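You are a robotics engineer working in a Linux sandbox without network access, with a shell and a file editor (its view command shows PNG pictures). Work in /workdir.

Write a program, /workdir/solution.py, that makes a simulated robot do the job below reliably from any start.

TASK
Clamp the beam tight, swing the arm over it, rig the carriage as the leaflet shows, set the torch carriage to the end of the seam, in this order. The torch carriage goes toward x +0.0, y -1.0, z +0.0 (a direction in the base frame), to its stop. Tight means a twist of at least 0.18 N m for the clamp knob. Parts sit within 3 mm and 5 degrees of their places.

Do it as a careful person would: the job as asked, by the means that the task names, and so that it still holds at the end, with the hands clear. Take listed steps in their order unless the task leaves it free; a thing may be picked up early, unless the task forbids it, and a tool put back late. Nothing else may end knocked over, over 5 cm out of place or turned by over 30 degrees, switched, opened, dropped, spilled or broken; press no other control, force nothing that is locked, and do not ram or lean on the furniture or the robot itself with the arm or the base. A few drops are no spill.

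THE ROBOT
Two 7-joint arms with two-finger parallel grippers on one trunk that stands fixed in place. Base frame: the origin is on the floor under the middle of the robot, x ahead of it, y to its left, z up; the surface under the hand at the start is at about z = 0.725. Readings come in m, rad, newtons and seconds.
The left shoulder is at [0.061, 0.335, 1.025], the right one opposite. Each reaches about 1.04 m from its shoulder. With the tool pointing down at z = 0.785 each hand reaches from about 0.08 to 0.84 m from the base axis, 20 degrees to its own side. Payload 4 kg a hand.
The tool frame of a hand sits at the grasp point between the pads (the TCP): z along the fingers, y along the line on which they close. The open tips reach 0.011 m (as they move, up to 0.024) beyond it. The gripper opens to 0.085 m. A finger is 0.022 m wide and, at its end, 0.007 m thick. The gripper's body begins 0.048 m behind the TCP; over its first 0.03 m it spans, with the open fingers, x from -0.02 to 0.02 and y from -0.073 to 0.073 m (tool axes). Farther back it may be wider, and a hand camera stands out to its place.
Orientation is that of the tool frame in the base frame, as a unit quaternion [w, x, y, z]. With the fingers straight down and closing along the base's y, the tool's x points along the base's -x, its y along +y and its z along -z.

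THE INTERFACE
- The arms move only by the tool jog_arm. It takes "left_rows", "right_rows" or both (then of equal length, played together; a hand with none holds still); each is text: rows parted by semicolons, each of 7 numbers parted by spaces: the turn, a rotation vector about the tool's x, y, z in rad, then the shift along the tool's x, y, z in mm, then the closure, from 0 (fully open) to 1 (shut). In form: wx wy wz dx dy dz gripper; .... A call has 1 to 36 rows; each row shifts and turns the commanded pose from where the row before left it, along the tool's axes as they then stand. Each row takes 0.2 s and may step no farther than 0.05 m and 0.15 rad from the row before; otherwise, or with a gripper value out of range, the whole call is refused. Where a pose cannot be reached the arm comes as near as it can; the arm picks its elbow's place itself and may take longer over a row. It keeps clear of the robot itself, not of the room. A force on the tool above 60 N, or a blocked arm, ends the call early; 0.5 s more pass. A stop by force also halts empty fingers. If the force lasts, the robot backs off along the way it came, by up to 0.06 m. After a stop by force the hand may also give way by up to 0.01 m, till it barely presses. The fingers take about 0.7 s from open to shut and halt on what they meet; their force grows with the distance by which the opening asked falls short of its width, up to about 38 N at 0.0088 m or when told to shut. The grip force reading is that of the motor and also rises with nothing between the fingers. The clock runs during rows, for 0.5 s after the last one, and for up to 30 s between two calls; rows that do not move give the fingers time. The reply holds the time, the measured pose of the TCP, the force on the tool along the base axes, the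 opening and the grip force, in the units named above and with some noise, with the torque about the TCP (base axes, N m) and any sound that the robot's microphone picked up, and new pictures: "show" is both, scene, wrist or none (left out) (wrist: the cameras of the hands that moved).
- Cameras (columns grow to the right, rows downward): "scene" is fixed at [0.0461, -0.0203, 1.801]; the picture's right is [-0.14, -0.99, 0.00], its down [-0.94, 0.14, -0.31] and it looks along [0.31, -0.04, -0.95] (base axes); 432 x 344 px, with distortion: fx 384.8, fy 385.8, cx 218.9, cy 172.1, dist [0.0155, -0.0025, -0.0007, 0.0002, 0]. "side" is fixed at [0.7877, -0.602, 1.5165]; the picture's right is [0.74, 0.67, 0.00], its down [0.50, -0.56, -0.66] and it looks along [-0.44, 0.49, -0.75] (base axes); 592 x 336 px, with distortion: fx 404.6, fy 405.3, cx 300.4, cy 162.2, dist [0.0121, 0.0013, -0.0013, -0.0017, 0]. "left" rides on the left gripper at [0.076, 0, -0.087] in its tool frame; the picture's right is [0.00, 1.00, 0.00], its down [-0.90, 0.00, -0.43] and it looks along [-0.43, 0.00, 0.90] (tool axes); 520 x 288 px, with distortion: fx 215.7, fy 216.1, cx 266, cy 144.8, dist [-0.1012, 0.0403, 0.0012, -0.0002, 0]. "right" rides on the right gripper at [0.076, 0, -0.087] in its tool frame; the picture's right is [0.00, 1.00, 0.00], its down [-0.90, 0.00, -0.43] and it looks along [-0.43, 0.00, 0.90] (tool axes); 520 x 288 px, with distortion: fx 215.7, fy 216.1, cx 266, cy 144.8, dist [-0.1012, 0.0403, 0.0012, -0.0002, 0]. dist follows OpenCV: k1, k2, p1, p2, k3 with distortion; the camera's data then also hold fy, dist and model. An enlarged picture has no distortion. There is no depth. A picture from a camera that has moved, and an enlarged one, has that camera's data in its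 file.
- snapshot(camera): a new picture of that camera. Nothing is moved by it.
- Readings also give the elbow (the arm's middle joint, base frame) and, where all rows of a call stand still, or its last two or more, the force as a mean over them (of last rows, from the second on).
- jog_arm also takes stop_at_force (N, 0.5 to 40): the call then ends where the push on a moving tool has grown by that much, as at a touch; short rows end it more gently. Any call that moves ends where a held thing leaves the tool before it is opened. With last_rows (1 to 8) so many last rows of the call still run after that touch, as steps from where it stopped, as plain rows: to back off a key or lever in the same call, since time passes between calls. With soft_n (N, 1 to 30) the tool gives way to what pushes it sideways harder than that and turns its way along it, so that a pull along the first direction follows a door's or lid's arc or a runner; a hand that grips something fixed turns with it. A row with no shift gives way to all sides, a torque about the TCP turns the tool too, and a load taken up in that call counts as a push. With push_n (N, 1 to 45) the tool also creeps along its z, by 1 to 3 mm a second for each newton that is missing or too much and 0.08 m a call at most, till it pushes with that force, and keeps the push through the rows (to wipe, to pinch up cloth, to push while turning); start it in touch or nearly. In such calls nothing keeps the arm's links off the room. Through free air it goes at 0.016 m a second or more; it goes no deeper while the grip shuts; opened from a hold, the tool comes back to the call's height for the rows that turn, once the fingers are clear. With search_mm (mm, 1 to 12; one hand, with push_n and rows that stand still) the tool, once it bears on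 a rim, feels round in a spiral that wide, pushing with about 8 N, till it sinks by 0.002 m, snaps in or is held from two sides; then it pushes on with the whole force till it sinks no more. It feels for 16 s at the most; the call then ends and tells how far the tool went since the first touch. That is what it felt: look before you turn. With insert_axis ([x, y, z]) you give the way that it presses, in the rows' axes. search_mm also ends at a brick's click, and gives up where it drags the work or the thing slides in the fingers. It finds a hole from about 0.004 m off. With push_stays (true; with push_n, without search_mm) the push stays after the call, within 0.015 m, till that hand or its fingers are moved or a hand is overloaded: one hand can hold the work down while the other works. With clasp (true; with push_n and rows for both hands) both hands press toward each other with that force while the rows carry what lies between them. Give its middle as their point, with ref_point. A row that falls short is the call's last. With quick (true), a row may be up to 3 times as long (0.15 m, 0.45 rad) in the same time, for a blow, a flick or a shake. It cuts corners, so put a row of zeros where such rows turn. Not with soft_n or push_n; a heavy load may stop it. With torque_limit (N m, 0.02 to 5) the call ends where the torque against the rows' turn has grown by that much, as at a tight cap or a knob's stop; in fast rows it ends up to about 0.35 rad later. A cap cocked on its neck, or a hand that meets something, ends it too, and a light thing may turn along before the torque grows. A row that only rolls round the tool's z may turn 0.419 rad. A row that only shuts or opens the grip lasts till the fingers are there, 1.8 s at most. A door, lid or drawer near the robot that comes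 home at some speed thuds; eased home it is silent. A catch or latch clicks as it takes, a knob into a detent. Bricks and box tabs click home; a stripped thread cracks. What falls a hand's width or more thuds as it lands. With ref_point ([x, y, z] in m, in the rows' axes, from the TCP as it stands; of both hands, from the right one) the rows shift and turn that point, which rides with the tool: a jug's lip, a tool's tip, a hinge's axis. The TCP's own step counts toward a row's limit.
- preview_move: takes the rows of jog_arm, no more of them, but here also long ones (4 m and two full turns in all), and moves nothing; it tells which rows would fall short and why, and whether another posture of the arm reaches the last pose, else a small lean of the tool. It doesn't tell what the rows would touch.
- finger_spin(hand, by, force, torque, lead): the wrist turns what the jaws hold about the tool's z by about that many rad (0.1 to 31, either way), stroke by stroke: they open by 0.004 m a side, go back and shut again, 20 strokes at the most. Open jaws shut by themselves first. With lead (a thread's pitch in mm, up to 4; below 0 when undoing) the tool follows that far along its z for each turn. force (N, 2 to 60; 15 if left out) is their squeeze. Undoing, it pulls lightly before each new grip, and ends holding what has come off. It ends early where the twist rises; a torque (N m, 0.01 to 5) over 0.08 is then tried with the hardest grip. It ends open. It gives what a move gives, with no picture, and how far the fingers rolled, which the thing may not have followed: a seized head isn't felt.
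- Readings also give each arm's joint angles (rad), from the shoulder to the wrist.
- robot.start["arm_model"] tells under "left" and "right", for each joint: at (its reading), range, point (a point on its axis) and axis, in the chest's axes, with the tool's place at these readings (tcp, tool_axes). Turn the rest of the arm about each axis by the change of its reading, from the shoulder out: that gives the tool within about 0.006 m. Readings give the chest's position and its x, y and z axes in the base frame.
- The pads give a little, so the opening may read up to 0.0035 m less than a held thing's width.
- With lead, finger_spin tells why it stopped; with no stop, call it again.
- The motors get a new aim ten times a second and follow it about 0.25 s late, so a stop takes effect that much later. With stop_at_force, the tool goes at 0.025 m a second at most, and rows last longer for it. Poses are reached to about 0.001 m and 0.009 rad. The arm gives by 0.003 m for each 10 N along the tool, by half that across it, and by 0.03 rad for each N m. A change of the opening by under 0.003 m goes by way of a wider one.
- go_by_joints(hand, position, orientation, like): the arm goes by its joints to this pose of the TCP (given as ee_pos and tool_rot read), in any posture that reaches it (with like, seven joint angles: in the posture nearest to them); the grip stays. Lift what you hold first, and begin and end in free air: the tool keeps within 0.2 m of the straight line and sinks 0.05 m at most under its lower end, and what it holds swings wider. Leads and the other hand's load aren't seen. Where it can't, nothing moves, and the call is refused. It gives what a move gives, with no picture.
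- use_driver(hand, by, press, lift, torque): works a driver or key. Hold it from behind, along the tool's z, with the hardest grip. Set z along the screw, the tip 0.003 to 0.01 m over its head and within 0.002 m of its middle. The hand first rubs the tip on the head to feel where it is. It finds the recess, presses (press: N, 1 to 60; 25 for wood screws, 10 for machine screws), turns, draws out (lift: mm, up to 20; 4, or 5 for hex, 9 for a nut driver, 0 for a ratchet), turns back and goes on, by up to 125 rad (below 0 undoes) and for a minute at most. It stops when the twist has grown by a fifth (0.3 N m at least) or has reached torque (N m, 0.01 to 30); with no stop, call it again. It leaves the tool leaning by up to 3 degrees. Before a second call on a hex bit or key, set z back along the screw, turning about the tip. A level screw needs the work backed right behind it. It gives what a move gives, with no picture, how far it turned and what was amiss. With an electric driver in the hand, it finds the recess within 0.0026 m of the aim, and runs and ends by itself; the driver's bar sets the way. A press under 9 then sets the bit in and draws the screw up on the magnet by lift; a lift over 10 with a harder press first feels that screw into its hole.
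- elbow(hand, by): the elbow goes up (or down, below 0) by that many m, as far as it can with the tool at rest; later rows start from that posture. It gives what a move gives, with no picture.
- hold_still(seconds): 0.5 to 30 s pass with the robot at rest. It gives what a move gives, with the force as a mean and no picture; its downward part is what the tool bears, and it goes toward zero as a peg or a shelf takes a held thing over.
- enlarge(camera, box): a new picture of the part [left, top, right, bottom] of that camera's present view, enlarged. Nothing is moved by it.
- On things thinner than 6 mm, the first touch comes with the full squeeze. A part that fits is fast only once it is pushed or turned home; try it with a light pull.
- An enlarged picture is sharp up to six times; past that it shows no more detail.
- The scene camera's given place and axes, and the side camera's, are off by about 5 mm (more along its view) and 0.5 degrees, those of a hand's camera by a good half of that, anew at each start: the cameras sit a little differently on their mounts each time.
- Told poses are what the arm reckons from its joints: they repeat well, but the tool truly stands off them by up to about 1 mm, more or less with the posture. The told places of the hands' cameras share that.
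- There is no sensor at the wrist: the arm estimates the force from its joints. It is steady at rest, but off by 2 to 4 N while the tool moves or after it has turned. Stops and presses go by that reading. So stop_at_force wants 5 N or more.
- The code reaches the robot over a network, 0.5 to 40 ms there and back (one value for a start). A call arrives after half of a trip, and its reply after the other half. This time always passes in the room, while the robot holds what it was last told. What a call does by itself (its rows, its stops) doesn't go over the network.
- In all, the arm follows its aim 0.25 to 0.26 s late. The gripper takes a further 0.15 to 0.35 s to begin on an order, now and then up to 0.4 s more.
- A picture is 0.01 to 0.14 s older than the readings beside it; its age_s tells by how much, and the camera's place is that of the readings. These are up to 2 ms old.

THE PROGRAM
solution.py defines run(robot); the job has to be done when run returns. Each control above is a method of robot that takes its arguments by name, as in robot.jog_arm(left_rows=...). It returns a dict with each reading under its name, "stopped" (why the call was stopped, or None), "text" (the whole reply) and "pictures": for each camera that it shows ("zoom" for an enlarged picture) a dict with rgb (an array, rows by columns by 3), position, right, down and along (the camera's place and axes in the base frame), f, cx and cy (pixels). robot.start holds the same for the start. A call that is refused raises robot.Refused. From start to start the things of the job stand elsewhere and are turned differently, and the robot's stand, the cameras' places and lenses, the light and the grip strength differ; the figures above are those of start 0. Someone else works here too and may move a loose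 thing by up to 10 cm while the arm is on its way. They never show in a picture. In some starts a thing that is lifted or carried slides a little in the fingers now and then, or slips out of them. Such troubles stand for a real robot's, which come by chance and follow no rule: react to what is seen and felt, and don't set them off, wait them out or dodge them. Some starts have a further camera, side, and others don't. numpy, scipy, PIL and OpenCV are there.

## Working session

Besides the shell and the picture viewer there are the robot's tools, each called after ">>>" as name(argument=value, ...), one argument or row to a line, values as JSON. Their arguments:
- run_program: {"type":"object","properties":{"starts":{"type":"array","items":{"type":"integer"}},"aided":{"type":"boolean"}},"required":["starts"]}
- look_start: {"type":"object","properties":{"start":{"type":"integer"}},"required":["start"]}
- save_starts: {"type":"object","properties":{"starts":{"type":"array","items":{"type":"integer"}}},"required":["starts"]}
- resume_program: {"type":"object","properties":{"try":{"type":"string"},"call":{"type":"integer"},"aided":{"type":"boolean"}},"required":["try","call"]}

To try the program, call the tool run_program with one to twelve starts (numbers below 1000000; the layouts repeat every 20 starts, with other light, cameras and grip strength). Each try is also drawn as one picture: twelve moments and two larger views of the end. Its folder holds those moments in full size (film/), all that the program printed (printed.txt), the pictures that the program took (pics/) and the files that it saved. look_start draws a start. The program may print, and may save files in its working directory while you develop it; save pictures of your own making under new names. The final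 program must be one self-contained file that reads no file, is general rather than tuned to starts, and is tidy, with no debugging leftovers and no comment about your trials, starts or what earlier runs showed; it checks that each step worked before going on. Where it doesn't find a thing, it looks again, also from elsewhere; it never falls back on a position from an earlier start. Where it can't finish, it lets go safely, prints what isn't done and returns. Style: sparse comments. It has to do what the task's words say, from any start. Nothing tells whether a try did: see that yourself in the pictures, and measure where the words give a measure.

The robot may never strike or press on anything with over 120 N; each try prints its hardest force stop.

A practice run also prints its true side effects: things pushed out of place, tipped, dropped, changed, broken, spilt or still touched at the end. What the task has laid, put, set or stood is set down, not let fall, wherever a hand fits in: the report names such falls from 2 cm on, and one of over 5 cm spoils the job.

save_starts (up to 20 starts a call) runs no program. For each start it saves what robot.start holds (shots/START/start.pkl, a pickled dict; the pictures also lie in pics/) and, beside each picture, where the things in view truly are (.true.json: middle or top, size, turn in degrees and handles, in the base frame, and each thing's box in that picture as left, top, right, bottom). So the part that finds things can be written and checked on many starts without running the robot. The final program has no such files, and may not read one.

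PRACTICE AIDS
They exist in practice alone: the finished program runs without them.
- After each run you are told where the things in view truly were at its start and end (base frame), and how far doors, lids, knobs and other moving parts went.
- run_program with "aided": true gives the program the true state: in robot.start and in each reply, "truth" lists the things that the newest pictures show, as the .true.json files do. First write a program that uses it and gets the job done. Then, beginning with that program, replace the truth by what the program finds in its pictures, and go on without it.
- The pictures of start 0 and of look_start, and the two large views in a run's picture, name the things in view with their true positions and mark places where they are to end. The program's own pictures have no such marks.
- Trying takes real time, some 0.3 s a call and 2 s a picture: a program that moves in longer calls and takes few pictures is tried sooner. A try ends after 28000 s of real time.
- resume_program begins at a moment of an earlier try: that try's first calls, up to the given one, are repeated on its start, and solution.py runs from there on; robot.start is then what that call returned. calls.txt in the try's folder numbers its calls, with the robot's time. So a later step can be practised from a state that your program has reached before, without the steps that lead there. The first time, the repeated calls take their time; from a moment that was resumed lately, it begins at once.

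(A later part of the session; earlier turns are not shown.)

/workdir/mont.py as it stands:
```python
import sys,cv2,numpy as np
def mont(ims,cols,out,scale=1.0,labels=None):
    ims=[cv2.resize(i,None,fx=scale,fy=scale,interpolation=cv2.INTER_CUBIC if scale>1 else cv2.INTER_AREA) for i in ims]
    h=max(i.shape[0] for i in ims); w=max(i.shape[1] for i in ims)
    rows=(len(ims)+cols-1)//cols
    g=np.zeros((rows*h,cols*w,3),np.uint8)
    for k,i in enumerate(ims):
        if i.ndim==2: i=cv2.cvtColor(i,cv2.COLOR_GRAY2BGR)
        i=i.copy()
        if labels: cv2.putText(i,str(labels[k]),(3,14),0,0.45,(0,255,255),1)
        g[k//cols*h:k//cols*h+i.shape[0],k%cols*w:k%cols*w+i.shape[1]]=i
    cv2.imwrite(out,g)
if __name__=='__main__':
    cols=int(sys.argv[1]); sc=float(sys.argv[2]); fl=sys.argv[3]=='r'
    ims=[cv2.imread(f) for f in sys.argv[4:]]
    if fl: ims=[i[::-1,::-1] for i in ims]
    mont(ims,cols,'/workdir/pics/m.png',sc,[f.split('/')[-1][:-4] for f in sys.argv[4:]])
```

View /workdir/pics/m.png

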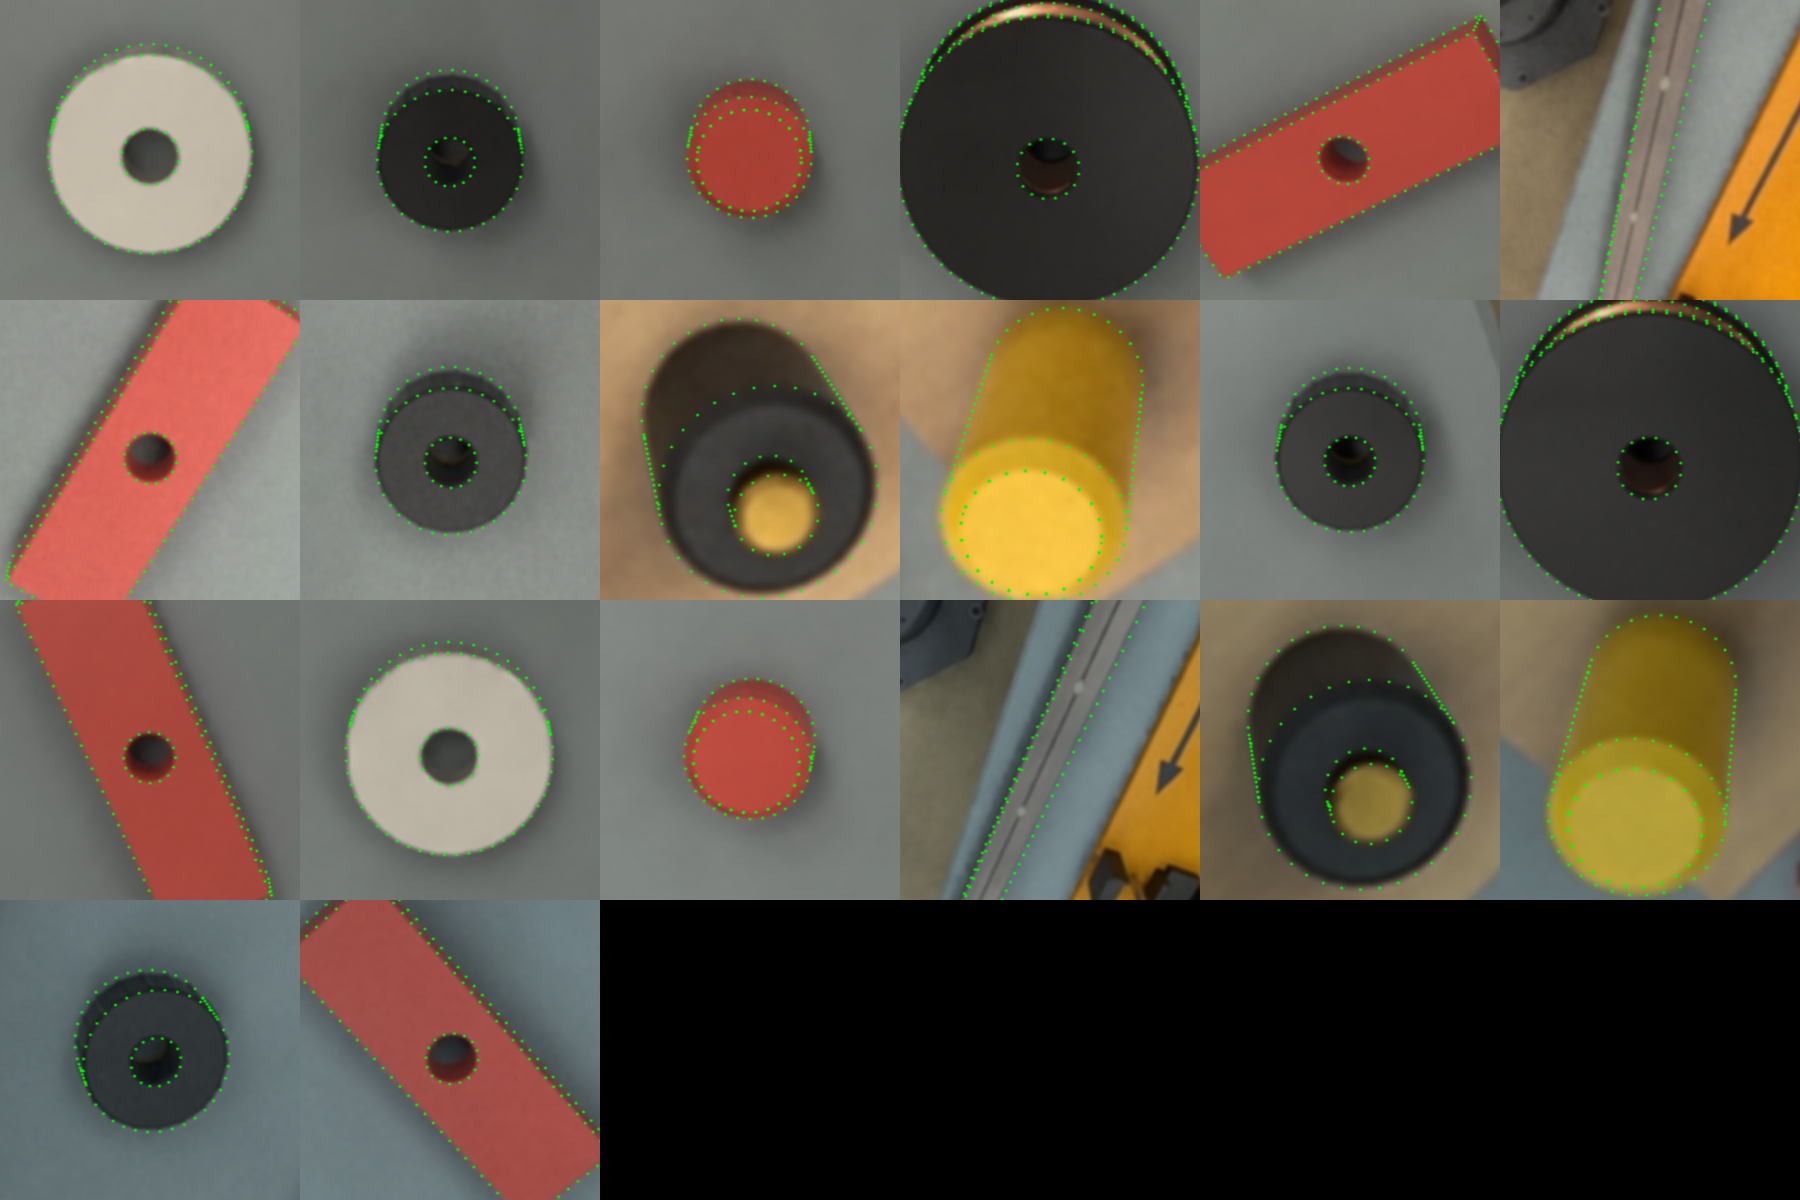

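```bash
cd /workdir && ls && cat src/a_model.py
```

```text
aided.py
base.py
cal.pkl
collect.py
data.py
dev.py
geo.py
he.pkl
head.py
lg.sh
mont.py
pics
runs
shots
solution.py
src
start0
t2.py
t3.py
t4.py
t5.py
t6.py
tri.py
truths.py
v1.py
v2.py
v3.py
v4.py
v5.py
"""Clamp the beam, swing the arm over it, rig the torch carriage and run it to the end of the seam.

Lengths are in mm and poses are 4 x 4 matrices in the base frame. Things are found by fitting
simple solid models to the pictures of the hand cameras.
"""
from collections import namedtuple
from itertools import product

import cv2
import numpy as np
from scipy import ndimage
from scipy.optimize import least_squares
from scipy.spatial.transform import Rotation

X, Y, Z = np.eye(3)
norm = np.linalg.norm


# ---------------------------------------------------------------- geometry

def turn(vector):
    return Rotation.from_rotvec(vector).as_matrix()


def turn_of(matrix):
    return Rotation.from_matrix(matrix).as_rotvec()


def frame(position=(0, 0, 0), axes=np.eye(3)):
    pose = np.eye(4)
    pose[:3, :3], pose[:3, 3] = axes, position
    return pose


def inverse(pose):
    return frame(-pose[:3, 3] @ pose[:3, :3], pose[:3, :3].T)


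def shifted(pose, shift):
    return frame(pose[:3, 3] + shift, pose[:3, :3])


def carry(pose, points):
    return np.asarray(points, float) @ pose[:3, :3].T + pose[:3, 3]


def local(pose, points):
    return (np.asarray(points, float) - pose[:3, 3]) @ pose[:3, :3]


def unit(vectors):
    return vectors / (norm(vectors, axis=-1, keepdims=True) + 1e-12)


def angle(a, b):
    return np.arctan2(norm(np.cross(a, b)), np.dot(a, b))


def swing(a, b):
    """The shortest turn, as a vector, that takes direction a to direction b."""
    return unit(np.cross(a, b)) * angle(a, b)


def spread(low, high, spacing):
    return np.linspace(low, high, int(np.ceil((high - low) / spacing)) + 1)


def grid(*axes):
    return np.stack(np.meshgrid(*axes, indexing='ij'), -1)


# ---------------------------------------------------------------- models

TABLE, RED, ORANGE, YELLOW, BLACK, STEEL, PALE, WOOD, BLUE, OTHER = (1 << k for k in range(10))
ANY = 2 * OTHER - 1

# Ranges of brightness, red against green and green against blue, with the table as neutral.
COLOURS = [
    (TABLE, (0.55, 1.33), (-0.03, 0.016), (-0.04, 0.02)),
    (RED, (0.1, 1.1), (0.22, 0.8), (-0.1, 0.2)),
    (ORANGE, (0.5, 1.6), (0.17, 0.33), (0.22, 1)),
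    (YELLOW, (0.55, 1.7), (0.08, 0.165), (0.28, 1)),
    (YELLOW, (1.1, 1.7), (0.05, 0.1), (0.15, 0.5)),
    (BLACK, (0, 0.38), (-0.1, 0.25), (-0.15, 0.35)),
    (BLACK, (0.38, 0.5), (-0.01, 0.045), (-0.04, 0.04)),
    (BLACK, (0.5, 0.8), (0.014, 0.042), (-0.02, 0.02)),
    (STEEL, (0.35, 1.25), (0.048, 0.1), (0, 0.06)),
    (PALE, (0.8, 3), (0.022, 0.062), (0.008, 0.05)),
    (PALE, (1.35, 3), (-0.03, 0.08), (-0.05, 0.06)),
    (WOOD, (0.4, 1.2), (0.095, 0.19), (0.1, 0.26)),
    (BLUE, (0.3, 1.6), (-1, -0.08), (-1, -0.1)),
]

Solid = namedtuple('Solid', 'middle half round colour hollow')


def box(x0, x1, y0, y1, z0, z1, colour=ANY):
    low, high = np.array([x0, y0, z0], float), np.array([x1, y1, z1], float)
    return Solid((low + high) / 2, abs(high - low) / 2, False, colour, False)


def rod(width, z0, z1, colour=ANY, at=(0, 0)):
    x, y, r = *at, width / 2
    return box(x - r, x + r, y - r, y + r, z0, z1, colour)._replace(round=True)


def bore(*args, **kwargs):
    return rod(*args, **kwargs)._replace(hollow=True)


def circle(radius, spacing):
    steps = spread(0, 2 * np.pi, min(spacing / radius, 0.4))[:-1]
    return np.c_[np.cos(steps), np.sin(steps), 0 * steps]


class Shape:
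    """Boxes and upright rods in a frame of their own. Bores only add the edges of their rims."""

    def __init__(self, *solids, spacing=2.5):
        self.solids, self.spacing = solids, spacing
        full = [s for s in solids if not s.hollow]
        self.middle = np.array([s.middle for s in full])
        self.half = np.array([s.half for s in full])
        self.round = np.array([s.round for s in full])
        self.low, self.high = (self.middle - self.half).min(0), (self.middle + self.half).max(0)

    def skin(self, spacing):
        """Points on the surface, and the colour of each."""
        points, colours = [], []
        for s in self.solids:
            if s.hollow:
                continue
            p = grid(*(spread(-h, h, spacing) for h in s.half)).reshape(-1, 3)
            p = p[(abs(p) > s.half - 1e-6).any(1)]
            if s.round:
                p[:, :2] = unit(p[:, :2]) * abs(p[:, :2]).max(1, keepdims=True)
            points.append(p + s.middle)
            colours += [s.colour] * len(p)
        return np.vstack(points), np.array(colours)

    def distance(self, points):
        q = abs(points[:, None] - self.middle)
        q[:, self.round, 0] = np.hypot(q[:, self.round, 0], q[:, self.round, 1])
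        q -= self.half
        q[:, self.round, 1] = -1e3
        return (norm(np.maximum(q, 0), axis=2) + np.minimum(q.max(2), 0)).min(1)

    def hides(self, points, eye, grow, beyond):
        """Which points have the shape, made larger by grow, between them and the eye."""
        start, way = points[:, None] - self.middle, unit(eye - points)[:, None] + 1e-9
        half = np.maximum(self.half + grow, 0)
        ends = np.stack([(-half - start) / way, (half - start) / way])
        enter, leave = ends.min(0), ends.max(0)
        a, b = (way[..., :2] ** 2).sum(2), (way * start)[:, self.round, :2].sum(2)
        c = (start[:, self.round, :2] ** 2).sum(2) - half[self.round, 0] ** 2
        root = np.sqrt(np.maximum(b * b - a * c, 0))
        enter[:, self.round, :2] = ((-b - root) / a)[..., None]
        leave[:, self.round, :2] = ((-b + root) / a)[..., None]
        enter, leave = enter.max(2), leave.min(2)
        return ((leave > np.maximum(enter, beyond)) & (leave < norm(eye - points, axis=1)[:, None])).any(1)

    def outline(self, eye):
        """Edge points that face the eye, with their tangents, inward directions and colours."""
        rows = []

        def add(s, points, tangent, inward):
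            parts = np.broadcast_arrays(points + s.middle, tangent, inward)
            rows.append(np.c_[(*parts, np.full(len(points), s.colour))])

        def along(s, k):
            steps = spread(-s.half[k], s.half[k], min(self.spacing, max(2.5, s.half[k] / 4)))
            return np.outer((steps[1:] + steps[:-1]) / 2, np.eye(3)[k])

        for s in self.solids:
            if s.round:
                rim = circle(s.half[0], self.spacing)
                side = unit(np.cross(Z, eye - s.middle))
                sine = min(1, s.half[0] / (norm((eye - s.middle)[:2]) + 1e-9))
                for sign in (-1, 1):
                    inward = rim if s.hollow else -rim - sign * Z
                    add(s, rim * s.half[0] + sign * s.half[2] * Z, np.cross(Z, rim), inward)
                    if sine < 1 and not s.hollow:
                        out = sign * side * np.sqrt(1 - sine ** 2) + np.cross(side, Z) * sine
                        add(s, out * s.half[0] + along(s, 2), Z, -out)
            else:
                for k, a, b in product(range(3), (-1, 1), (-1, 1)):
                    out = np.roll([0, a, b], k)
                    add(s, out * s.half + along(s, k), np.eye(3)[k], -out)
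        rows = np.vstack(rows)
        rows = rows[~self.hides(rows[:, :3], eye, -0.15, 0)]
        return rows[:, :3], rows[:, 3:6], rows[:, 6:9], rows[:, 9].astype(int)


class Body:
    def __init__(self, shape, pose=None):
        self.shape, self.pose = shape, pose

    @property
    def position(self):
        return self.pose[:3, 3]


def gaps(points, bodies, limit):
    """The distance from each point to the nearest body, up to limit."""
    nearest = np.full(len(points), float(limit))
    for body in bodies:
        p = local(body.pose, points)
        near = ((p > body.shape.low - limit) & (p < body.shape.high + limit)).all(1)
        if near.any():
            nearest[near] = np.minimum(nearest[near], body.shape.distance(p[near]))
    return nearest


def both_ends(*solids):
    return [s._replace(middle=s.middle * [1, sign, 1]) for s in solids for sign in (-1, 1)]


# The rig's frame lies on the table under the middle of its plate.
BEAM_X, RAIL_X, STUD_X, STUD_Y = -49, 61, -80, 160
SPINDLE_Y, PIVOT_Y, SOCKET_Y, ARM_LENGTH, TRAVEL = 170, 110, 67, 110, 220
SCREWS = [(x, y, 14.1) for x in (-99, 26) for y in (-210, 210)]

SCREW = Shape(rod(9, -0.2, 0), bore(4.3, -0.2, 0), spacing=1)
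PLATE = Shape(box(-114, 106, -225, 225, 0, 12, ORANGE), spacing=10)
RIG = Shape(*PLATE.solids, box(51, 71, -215, 215, 12, 30), *both_ends(
    box(-67, -31, 140, 186, 12, 22), box(-67, -62.5, 145, 175, 22, 36), box(-35.5, -31, 145, 175, 22, 36),
    box(-59, -39, 182, 186, 22, 36), rod(8, 12, 71, at=(STUD_X, STUD_Y)), box(-110, -98, 144.5, 175.5, 12, 47),
    box(-110, -98, 144.5, 148.5, 47, 54), box(-110, -98, 171.5, 175.5, 47, 54)),
    box(46, 76, 205, 215, 12, 44), box(46, 76, -185, -175, 12, 44))
CARRIAGE = Shape(box(27, 95, 45, 205, 16, 52, BLUE), rod(10, 52, 97, at=(RAIL_X, SPINDLE_Y)),
                 rod(22, 52, 125, at=(RAIL_X, PIVOT_Y)), rod(32, 125, 147, BLUE, at=(RAIL_X, PIVOT_Y)),
                 rod(10, 147, 151, at=(RAIL_X, PIVOT_Y)), bore(11, 37, 52, at=(RAIL_X, SOCKET_Y)))
SWING_ARM = Shape(box(-8, 8, -94, -15, 128, 144, BLUE), rod(33, 129, 145, PALE, at=(0, -ARM_LENGTH)),
                  bore(21, 129, 145, PALE, at=(0, -ARM_LENGTH)))
BLOCK = Shape(box(-60, 60, -35, 35, -93, 0, WOOD), spacing=5)
LEAFLET = Shape(box(0, 325, -210, 210, -4, 0, PALE), spacing=12)
LEAFLET_SLOPE = np.radians(55)
TABLE_TOP = Shape(box(-3000, 3000, -3000, 3000, -500, 0))

# A part's frame lies in the middle of what the fingers hold. They close along its y; z is up.
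BEAM = Shape(box(-180, 180, -12.5, 12.5, -12.5, 12.5, STEEL), spacing=8)
STRAP = Shape(box(-36, 36, -11, 11, -6, 6, RED), bore(10, -6, 6, RED))
KNOB = Shape(rod(28, -8.5, 8.5, BLACK), bore(9.6, -8.5, 8.5, BLACK))
DISC = Shape(rod(40, -5, 5, PALE), bore(11.4, -5, 5, PALE))
SPOOL = Shape(rod(58, -13, -10.5, BLACK), rod(54, -10.5, 10.5), rod(58, 10.5, 13, BLACK), bore(12, -13, 13, BLACK))
CAP = Shape(rod(24, -8, 6, RED), rod(20, 7.8, 8, RED), bore(10.6, -8, 2, RED))
HANDLE = Shape(rod(24, -25, 22, YELLOW), rod(18, 24.8, 25, YELLOW), rod(10, -40, -25))
TORCH = Shape(rod(27, -20, 20, BLACK), rod(10, 20, 28), rod(20, -80, -20), rod(18, -108, -80))
```

```bash
cd /workdir && cat src/b_vision.py && cat dev.py data.py t5.py t6.py
```

```text
# ---------------------------------------------------------------- vision

class View:
    """An undistorted picture, the pose it was taken from and the bodies that came along with it."""

    def __init__(self, picture, pose, riders):
        self.rgb = cv2.GaussianBlur(picture['rgb'].astype(np.float32), (0, 0), 0.9)
        self.f, self.centre = picture['f'], np.array([picture['cx'], picture['cy']])
        self.told = self.pose = pose
        self.riders = riders

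    def balance(self, table_colour):
        self.image = self.rgb / np.float32(table_colour) + 1e-3
        r, g, b = self.image.transpose(2, 0, 1)
        traits = cv2.merge([g, (r - g) / (r + g), (g - b) / (g + b)])
        self.classes = np.full(g.shape, OTHER, np.uint16)
        for colour, *ranges in COLOURS:
            self.classes[cv2.inRange(traits, *np.array(ranges, float).T) > 0] |= colour

    @property
    def eye(self):
        return self.pose[:3, 3]

    def project(self, points):
        p = local(self.pose, points)
        return p[..., :2] / np.maximum(p[..., 2:], 1) * self.f + self.centre

    def frames(self, pixels):
        return ((pixels > 2) & (pixels < np.array(self.rgb.shape[1::-1]) - 3)).all(-1)

    def sees(self, points, bodies):
        seen = self.frames(self.project(points))
        for body in (*self.riders, *bodies):
            if seen.any():
                seen[seen] = ~body.shape.hides(local(body.pose, points[seen]), local(body.pose, self.eye), 1, 4)
        return seen

    def at(self, layer, pixels):
        index = np.clip(np.rint(pixels).astype(int), 0, np.array(layer.shape[1::-1]) - 1)
        return layer[index[..., 1], index[..., 0]]

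    def shows(self, colour, points):
        return self.at(self.classes, self.project(points)) & colour > 0


def edge_matches(view, shape, pose, bodies, reach):
    """For each visible edge point: how it moves with the pose, and the picture's edges near it."""
    points, tangents, inward, colours = shape.outline(local(pose, view.eye))
    points = carry(pose, points)
    seen = view.sees(points, bodies)
    if not seen.any():
        return None
    points, colours = points[seen], colours[seen]
    tangents, inward = tangents[seen] @ pose[:3, :3].T, inward[seen] @ pose[:3, :3].T
    across = unit(np.cross(tangents, points - view.eye))
    across *= np.where((across * inward).sum(1, keepdims=True) < 0, -1, 1)
    pixels = view.project(points)
    per_mm = view.project(points + across) - pixels
    pixel = 1 / norm(per_mm, axis=1, keepdims=True)
    step = np.maximum(reach / 12, 0.5 * pixel)
    offsets = np.arange(-15, 16) * step
    line = (pixels[:, None] + offsets[..., None] * per_mm[:, None]).astype(np.float32)
    profile = cv2.remap(view.image, line, None, cv2.INTER_LINEAR, borderMode=cv2.BORDER_REPLICATE)
    change = profile[:, 4:] + profile[:, 3:-1] - profile[:, 1:-3] - profile[:, :-4]
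    slope = norm(change, axis=2)
    before, peak, after = slope[:, :-2], slope[:, 1:-1], slope[:, 2:]
    crest = (peak > before) & (peak >= after)
    offsets = offsets[:, 3:-3] + step * crest * (after - before) / (2 * abs(2 * peak - before - after) + 1e-9)
    faint = 0.06 + 0.14 * profile[:, 3:-3].mean(2)
    within = pixels[:, None] + (offsets + np.maximum(1.2, 2.5 * pixel))[..., None] * per_mm[:, None]
    coloured = view.at(view.classes, within) & colours[:, None] > 0
    weights = crest * peak ** 2 / (peak ** 2 + faint ** 2) * np.where(coloured, 1, 0.4)
    return np.c_[across, np.cross(points - pose[:3, 3], across)], offsets, weights, pixel


def fit(shape, pose, views, freedom, bodies=(), reaches=(8, 3)):
    """Move a pose onto the pictures' edges. Freedom holds the expected shifts and turns as columns.

    Returns the pose and the share of the outline that the pictures bear out.
    """
    freedom = np.diag(freedom) if np.ndim(freedom) == 1 else freedom
    moved, support = np.zeros(freedom.shape[1]), 0
    for reach in reaches:
        matches = [m for m in (edge_matches(v, shape, pose, bodies, reach) for v in views) if m]
        if sum(len(m[0]) for m in matches) < 10:
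            return pose, 0
        motion, offsets, weights, pixel = map(np.vstack, zip(*matches))
        motion, change = motion @ freedom, np.zeros_like(moved)
        sharp = np.maximum(0.3, 0.6 * pixel)
        for blur in np.geomspace(reach / 2, reach / 8, 8):
            blur = np.maximum(blur, sharp)
            pull = weights * np.exp(-0.5 * ((offsets - (motion @ change)[:, None]) / blur) ** 2)
            pull /= (pull.sum(1, keepdims=True) + 0.2) * (3 * blur) ** 2
            normal = (motion.T * pull.sum(1)) @ motion + np.eye(len(moved))
            change = np.linalg.solve(normal, motion.T @ (pull * offsets).sum(1) - moved)
        miss = (offsets - (motion @ change)[:, None]) / (2 * sharp)
        support = (weights * np.exp(-0.5 * miss ** 2)).max(1).mean()
        moved += change
        change = freedom @ change
        pose = frame(pose[:3, 3] + change[:3], turn(change[3:]) @ pose[:3, :3])
    return pose, support


SLIDING = (10, 10, 0, 0, 0, 0)
FLAT = (10, 10, 0, 0, 0, 0.2)
FREE = (10, 10, 10, 0.4, 0.4, 0.4)


def colour_share(shape, pose, views, bodies):
    points, colours = shape.skin(4)
    points, colours = carry(pose, 0.85 * points[colours != ANY]), colours[colours != ANY]
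    hits = np.concatenate([v.shows(colours, points)[v.sees(points, bodies)] for v in views])
    return hits.mean() if len(hits) else 0


def patches(colour, views, cells, bodies, least):
    """Connected sets of grid cells that show a colour in the views that have them in sight."""
    points = cells.reshape(-1, 3)
    hits = np.array([v.shows(colour, points) & v.frames(v.project(points)) for v in views])
    index = np.flatnonzero(hits.any(0))
    index = index[gaps(points[index], bodies, 2) > 1]
    seen = np.array([v.sees(points[index], bodies) for v in views])
    votes = (hits[:, index] & seen).sum(0)
    mask = np.zeros(len(points), bool)
    mask[index] = (votes >= least) & (votes >= (0.5 if least == 1 else 0.75) * seen.sum(0))
    labels, count = ndimage.label(mask.reshape(cells.shape[:-1]))
    sizes = np.bincount(labels.ravel())
    return [cells[labels == k] for k in 1 + np.argsort(-sizes[1:])[:30]]


def long_axis(points):
    return np.linalg.eigh(np.cov(points.T))[1][:, 2]


def find_plate(views, height):
    for view in views:
        view.balance(np.full(3, np.median(view.rgb[..., 1])))
        r, g, b = view.rgb.transpose(2, 0, 1)
        view.classes[(r > 1.2 * g) & (g > 1.6 * b) & (g > 50)] |= ORANGE
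    cells = grid(spread(100, 1000, 6), spread(-700, 700, 6), [height + 12])
    for patch in patches(ORANGE, views, cells, [], 1)[:1]:
        middle, size, degrees = cv2.minAreaRect(np.float32(patch[:, :2]))
        if min(size) > 140 and max(size) > 380:
            yaw = np.radians((degrees + (90 if size[0] < size[1] else 0)) % 180 - 90)
            pose = frame((*middle, height), turn(yaw * Z))
            tries = [fit(PLATE, pose @ frame(x * X), views, FLAT, reaches=(30, 12, 4)) for x in (0, 30)]
            return max(tries, key=lambda t: t[1])[0]
    return None


def table_colour(views, rig):
    beside = np.r_[spread(-450, -250, 10), spread(250, 450, 10)]
    points = carry(rig, grid(spread(-120, 120, 10), beside, [0]).reshape(-1, 3))
    return np.median(np.vstack([v.at(v.rgb, v.project(points[v.sees(points, [])])) for v in views]), 0)


def calibrate(views, rig, bodies):
    """The camera's true seat on the hand and the rig's pose, from the screws in the plate."""
    def unpack(v):
        return frame(v[:3], turn(v[3:6] / 1000)), frame(rig[:3, 3] + v[6:9], turn(v[9] / 1000 * Z) @ rig[:3, :3])

    def residuals(v):
        mount, pose = unpack(v)
        strays = v[10:].reshape(-1, 3)
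        out = [v[:10] / [3, 3, 5, 4, 4, 4, 20, 20, 2, 50], v[10:] / 0.4]
        for k, screw, ray in sightings:
            p = local(shifted(views[k].told @ mount, strays[k]), carry(pose, screw))
            out.append((p[:2] / p[2] - ray) * views[k].f / 0.25)
        return np.concatenate(out)

    values = np.zeros(10 + 3 * len(views))
    for starts in (list(product((-5, 0, 5), repeat=2)), [(0, 0)]):
        mount, pose = unpack(values)
        sightings = []
        for (k, view), screw in product(enumerate(views), SCREWS):
            view.pose = view.told @ mount
            at = pose @ frame(screw)
            if view.sees(carry(at, 6 * circle(6, 6)), bodies).all():
                found, support = max((fit(SCREW, shifted(at, (*s, 0)), [view], SLIDING, reaches=(5, 2)) for s in starts),
                                     key=lambda t: t[1])
                if support > 0.6:
                    p = local(view.pose, found[:3, 3])
                    sightings.append((k, screw, p[:2] / p[2]))
        if len({k for k, _, _ in sightings}) < 3:
            return None
        values = least_squares(residuals, values, loss='soft_l1').x
    mount, pose = unpack(values)
    for view in views:
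        view.pose = view.told @ mount
    return mount, pose
import numpy as np, cv2, glob, time, pickle
np.set_printoptions(suppress=True,linewidth=220,precision=2)
for f in sorted(glob.glob('/workdir/src/[a-y]_*.py')): exec(compile(open(f).read(),f,'exec'))
from mont import mont
def mkview(p,riders=()):
    R=np.array([p['right'],p['down'],p['along']]).T
    v=View(p,frame(np.array(p['position'])*1000,turn(turn_of(R))),list(riders)); v.p=p; v.tag=p.get('tag'); v.side=p.get('side'); return v
def overlay(v,items,scale=2,crop=None,bodies=()):
    im=cv2.resize(np.clip(v.rgb[:,:,::-1],0,255).astype(np.uint8),None,fx=scale,fy=scale,interpolation=cv2.INTER_CUBIC)
    for sh,T in items:
        P=carry(T,sh.outline(local(T,v.eye))[0]); P=P[v.sees(P,bodies)]
        for u in (v.project(P)+.5)*scale-.5: cv2.circle(im,tuple(np.rint(u*8).astype(int)),6,(0,255,0),-1,cv2.LINE_AA,3)
    if crop:
        c=(v.project(items[0][1][:3,3])+.5)*scale-.5
        im=cv2.getRectSubPix(im,(crop,crop),(float(round(c[0])),float(round(c[1]))))
    return im
_ls=least_squares; INFO=[]
def least_squares(f,x,**k):

    r=_ls(f,x,**k); e=r.fun[len(x):]; INFO[:]=(len(e)//2,round(e.std(),2),round(r.x[10:].std(),2)); return r
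import pickle,glob,numpy as np
def load():
    D={}
    for f in glob.glob('/workdir/runs/01[34]_start*/log.pkl'):
        s=int(f.split('start')[1].split('/')[0]); L=pickle.load(open(f,'rb'))
        T={}
        for p in L:
            for t in p['truth']: T[t['name'],tuple(np.round(t['centre'],2))]=t
        D[s]=(L,list(T.values()))
    return dict(sorted(D.items()))
from dev import *
from data import load
D=load(); C={}
for s,(L,T) in D.items():
    O=(np.array([t for t in T if t['name']=='torch carriage'][0]['centre'])-[.061,.125,.042])*1000
    V=[mkview(p) for p in L]; t0=time.time()
    rig=find_plate([v for v in V if v.tag=='survey'],725)
    print(s,end=' ')
    for side in('left','right'):
        W=[v for v in V if v.side==side]
        tc=table_colour([v for v in W if v.tag=='survey'],rig)
        for v in W: v.balance(tc)
        r=calibrate([v for v in W if v.tag in('survey','calib')],rig,[Body(RIG,rig),Body(CARRIAGE,rig)])
        if r is None: print('FAIL'); continue
        m,P=r; C[s,side]=(m,P,tc)
        print('|',m[:3,3],turn_of(m[:3,:3])*1000,P[:3,3]-O,'%.1f'%(turn_of(P[:3,:3])[2]*1000),*INFO,end=' ')
    print('%.1fs'%(time.time()-t0))
pickle.dump(C,open('cal.pkl','wb'))
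from dev import *
from data import load
D=load(); C=pickle.load(open('cal.pkl','rb'))
SH={'short tacked beam':(BEAM,0,0),'clamp strap':(STRAP,0,90),'clamp knob':(KNOB,0,0),'brake disc':(DISC,0,0),'mini wire spool':(SPOOL,0,0),'spool cap':(CAP,0,0),'push handle':(HANDLE,7.5,0),'machine torch':(TORCH,40,0),'torch block':(BLOCK,46.5,0)}
def tpose(t):
    sh,dz,dy=SH[t['name']]
    return frame([t['centre'][0]*1000,t['centre'][1]*1000,np.mean(t['foot_top_z'])*1000+dz],turn(np.radians(t['yaw']+dy)*Z))
def views(s):
    L,T=D[s]; V=[mkview(p) for p in L]
    O=(np.array([t for t in T if t['name']=='torch carriage'][0]['centre'])-[.061,.125,.042])*1000
    for v in V:
        m,P,tc=C[s,v.side]; v.balance(tc); v.pose=frame(O)@inverse(P)@v.told@m
    return V,T,frame(O)
if __name__=='__main__':
    ims=[]; E={}
    for s in D:
        V,T,rig=views(s)
        for v in V:
            for t in T:
                if t['name'] not in SH or not (t['name']==v.tag or v.tag=='torch block' and t['name'] in('push handle','machine torch')): continue
                P=tpose(t); sh=SH[t['name']][0]
                if not v.frames(v.project(P[:3,3])): continue
                B=[Body(SH[u['name']][0],tpose(u)) for u in T if u is not t and u['name'] in SH]+[Body(RIG,rig),Body(CARRIAGE,rig)]
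                Q,sup=fit(sh,shifted(P,[3,-3,0]),[v],FLAT,B)
                E.setdefault(t['name'],[]).append([*(Q[:2,3]-P[:2,3]),sup,colour_share(sh,Q,[v],B)])
                if s in(12,17) and t['name']!='torch block': ims.append(overlay(v,[(sh,Q)],4 if v.tag=='torch block' else 2,300,B))
    for n,e in E.items():
        e=np.array(e); print('%-18s'%n,len(e),'rms',e[:,:2].std(0),'max',abs(e[:,:2]).max(0),'sup',np.percentile(e[:,2],[0,10,50,100]),'col',np.percentile(e[:,3],[0,10,50]))
    mont(ims,6,'pics/m.png')
```

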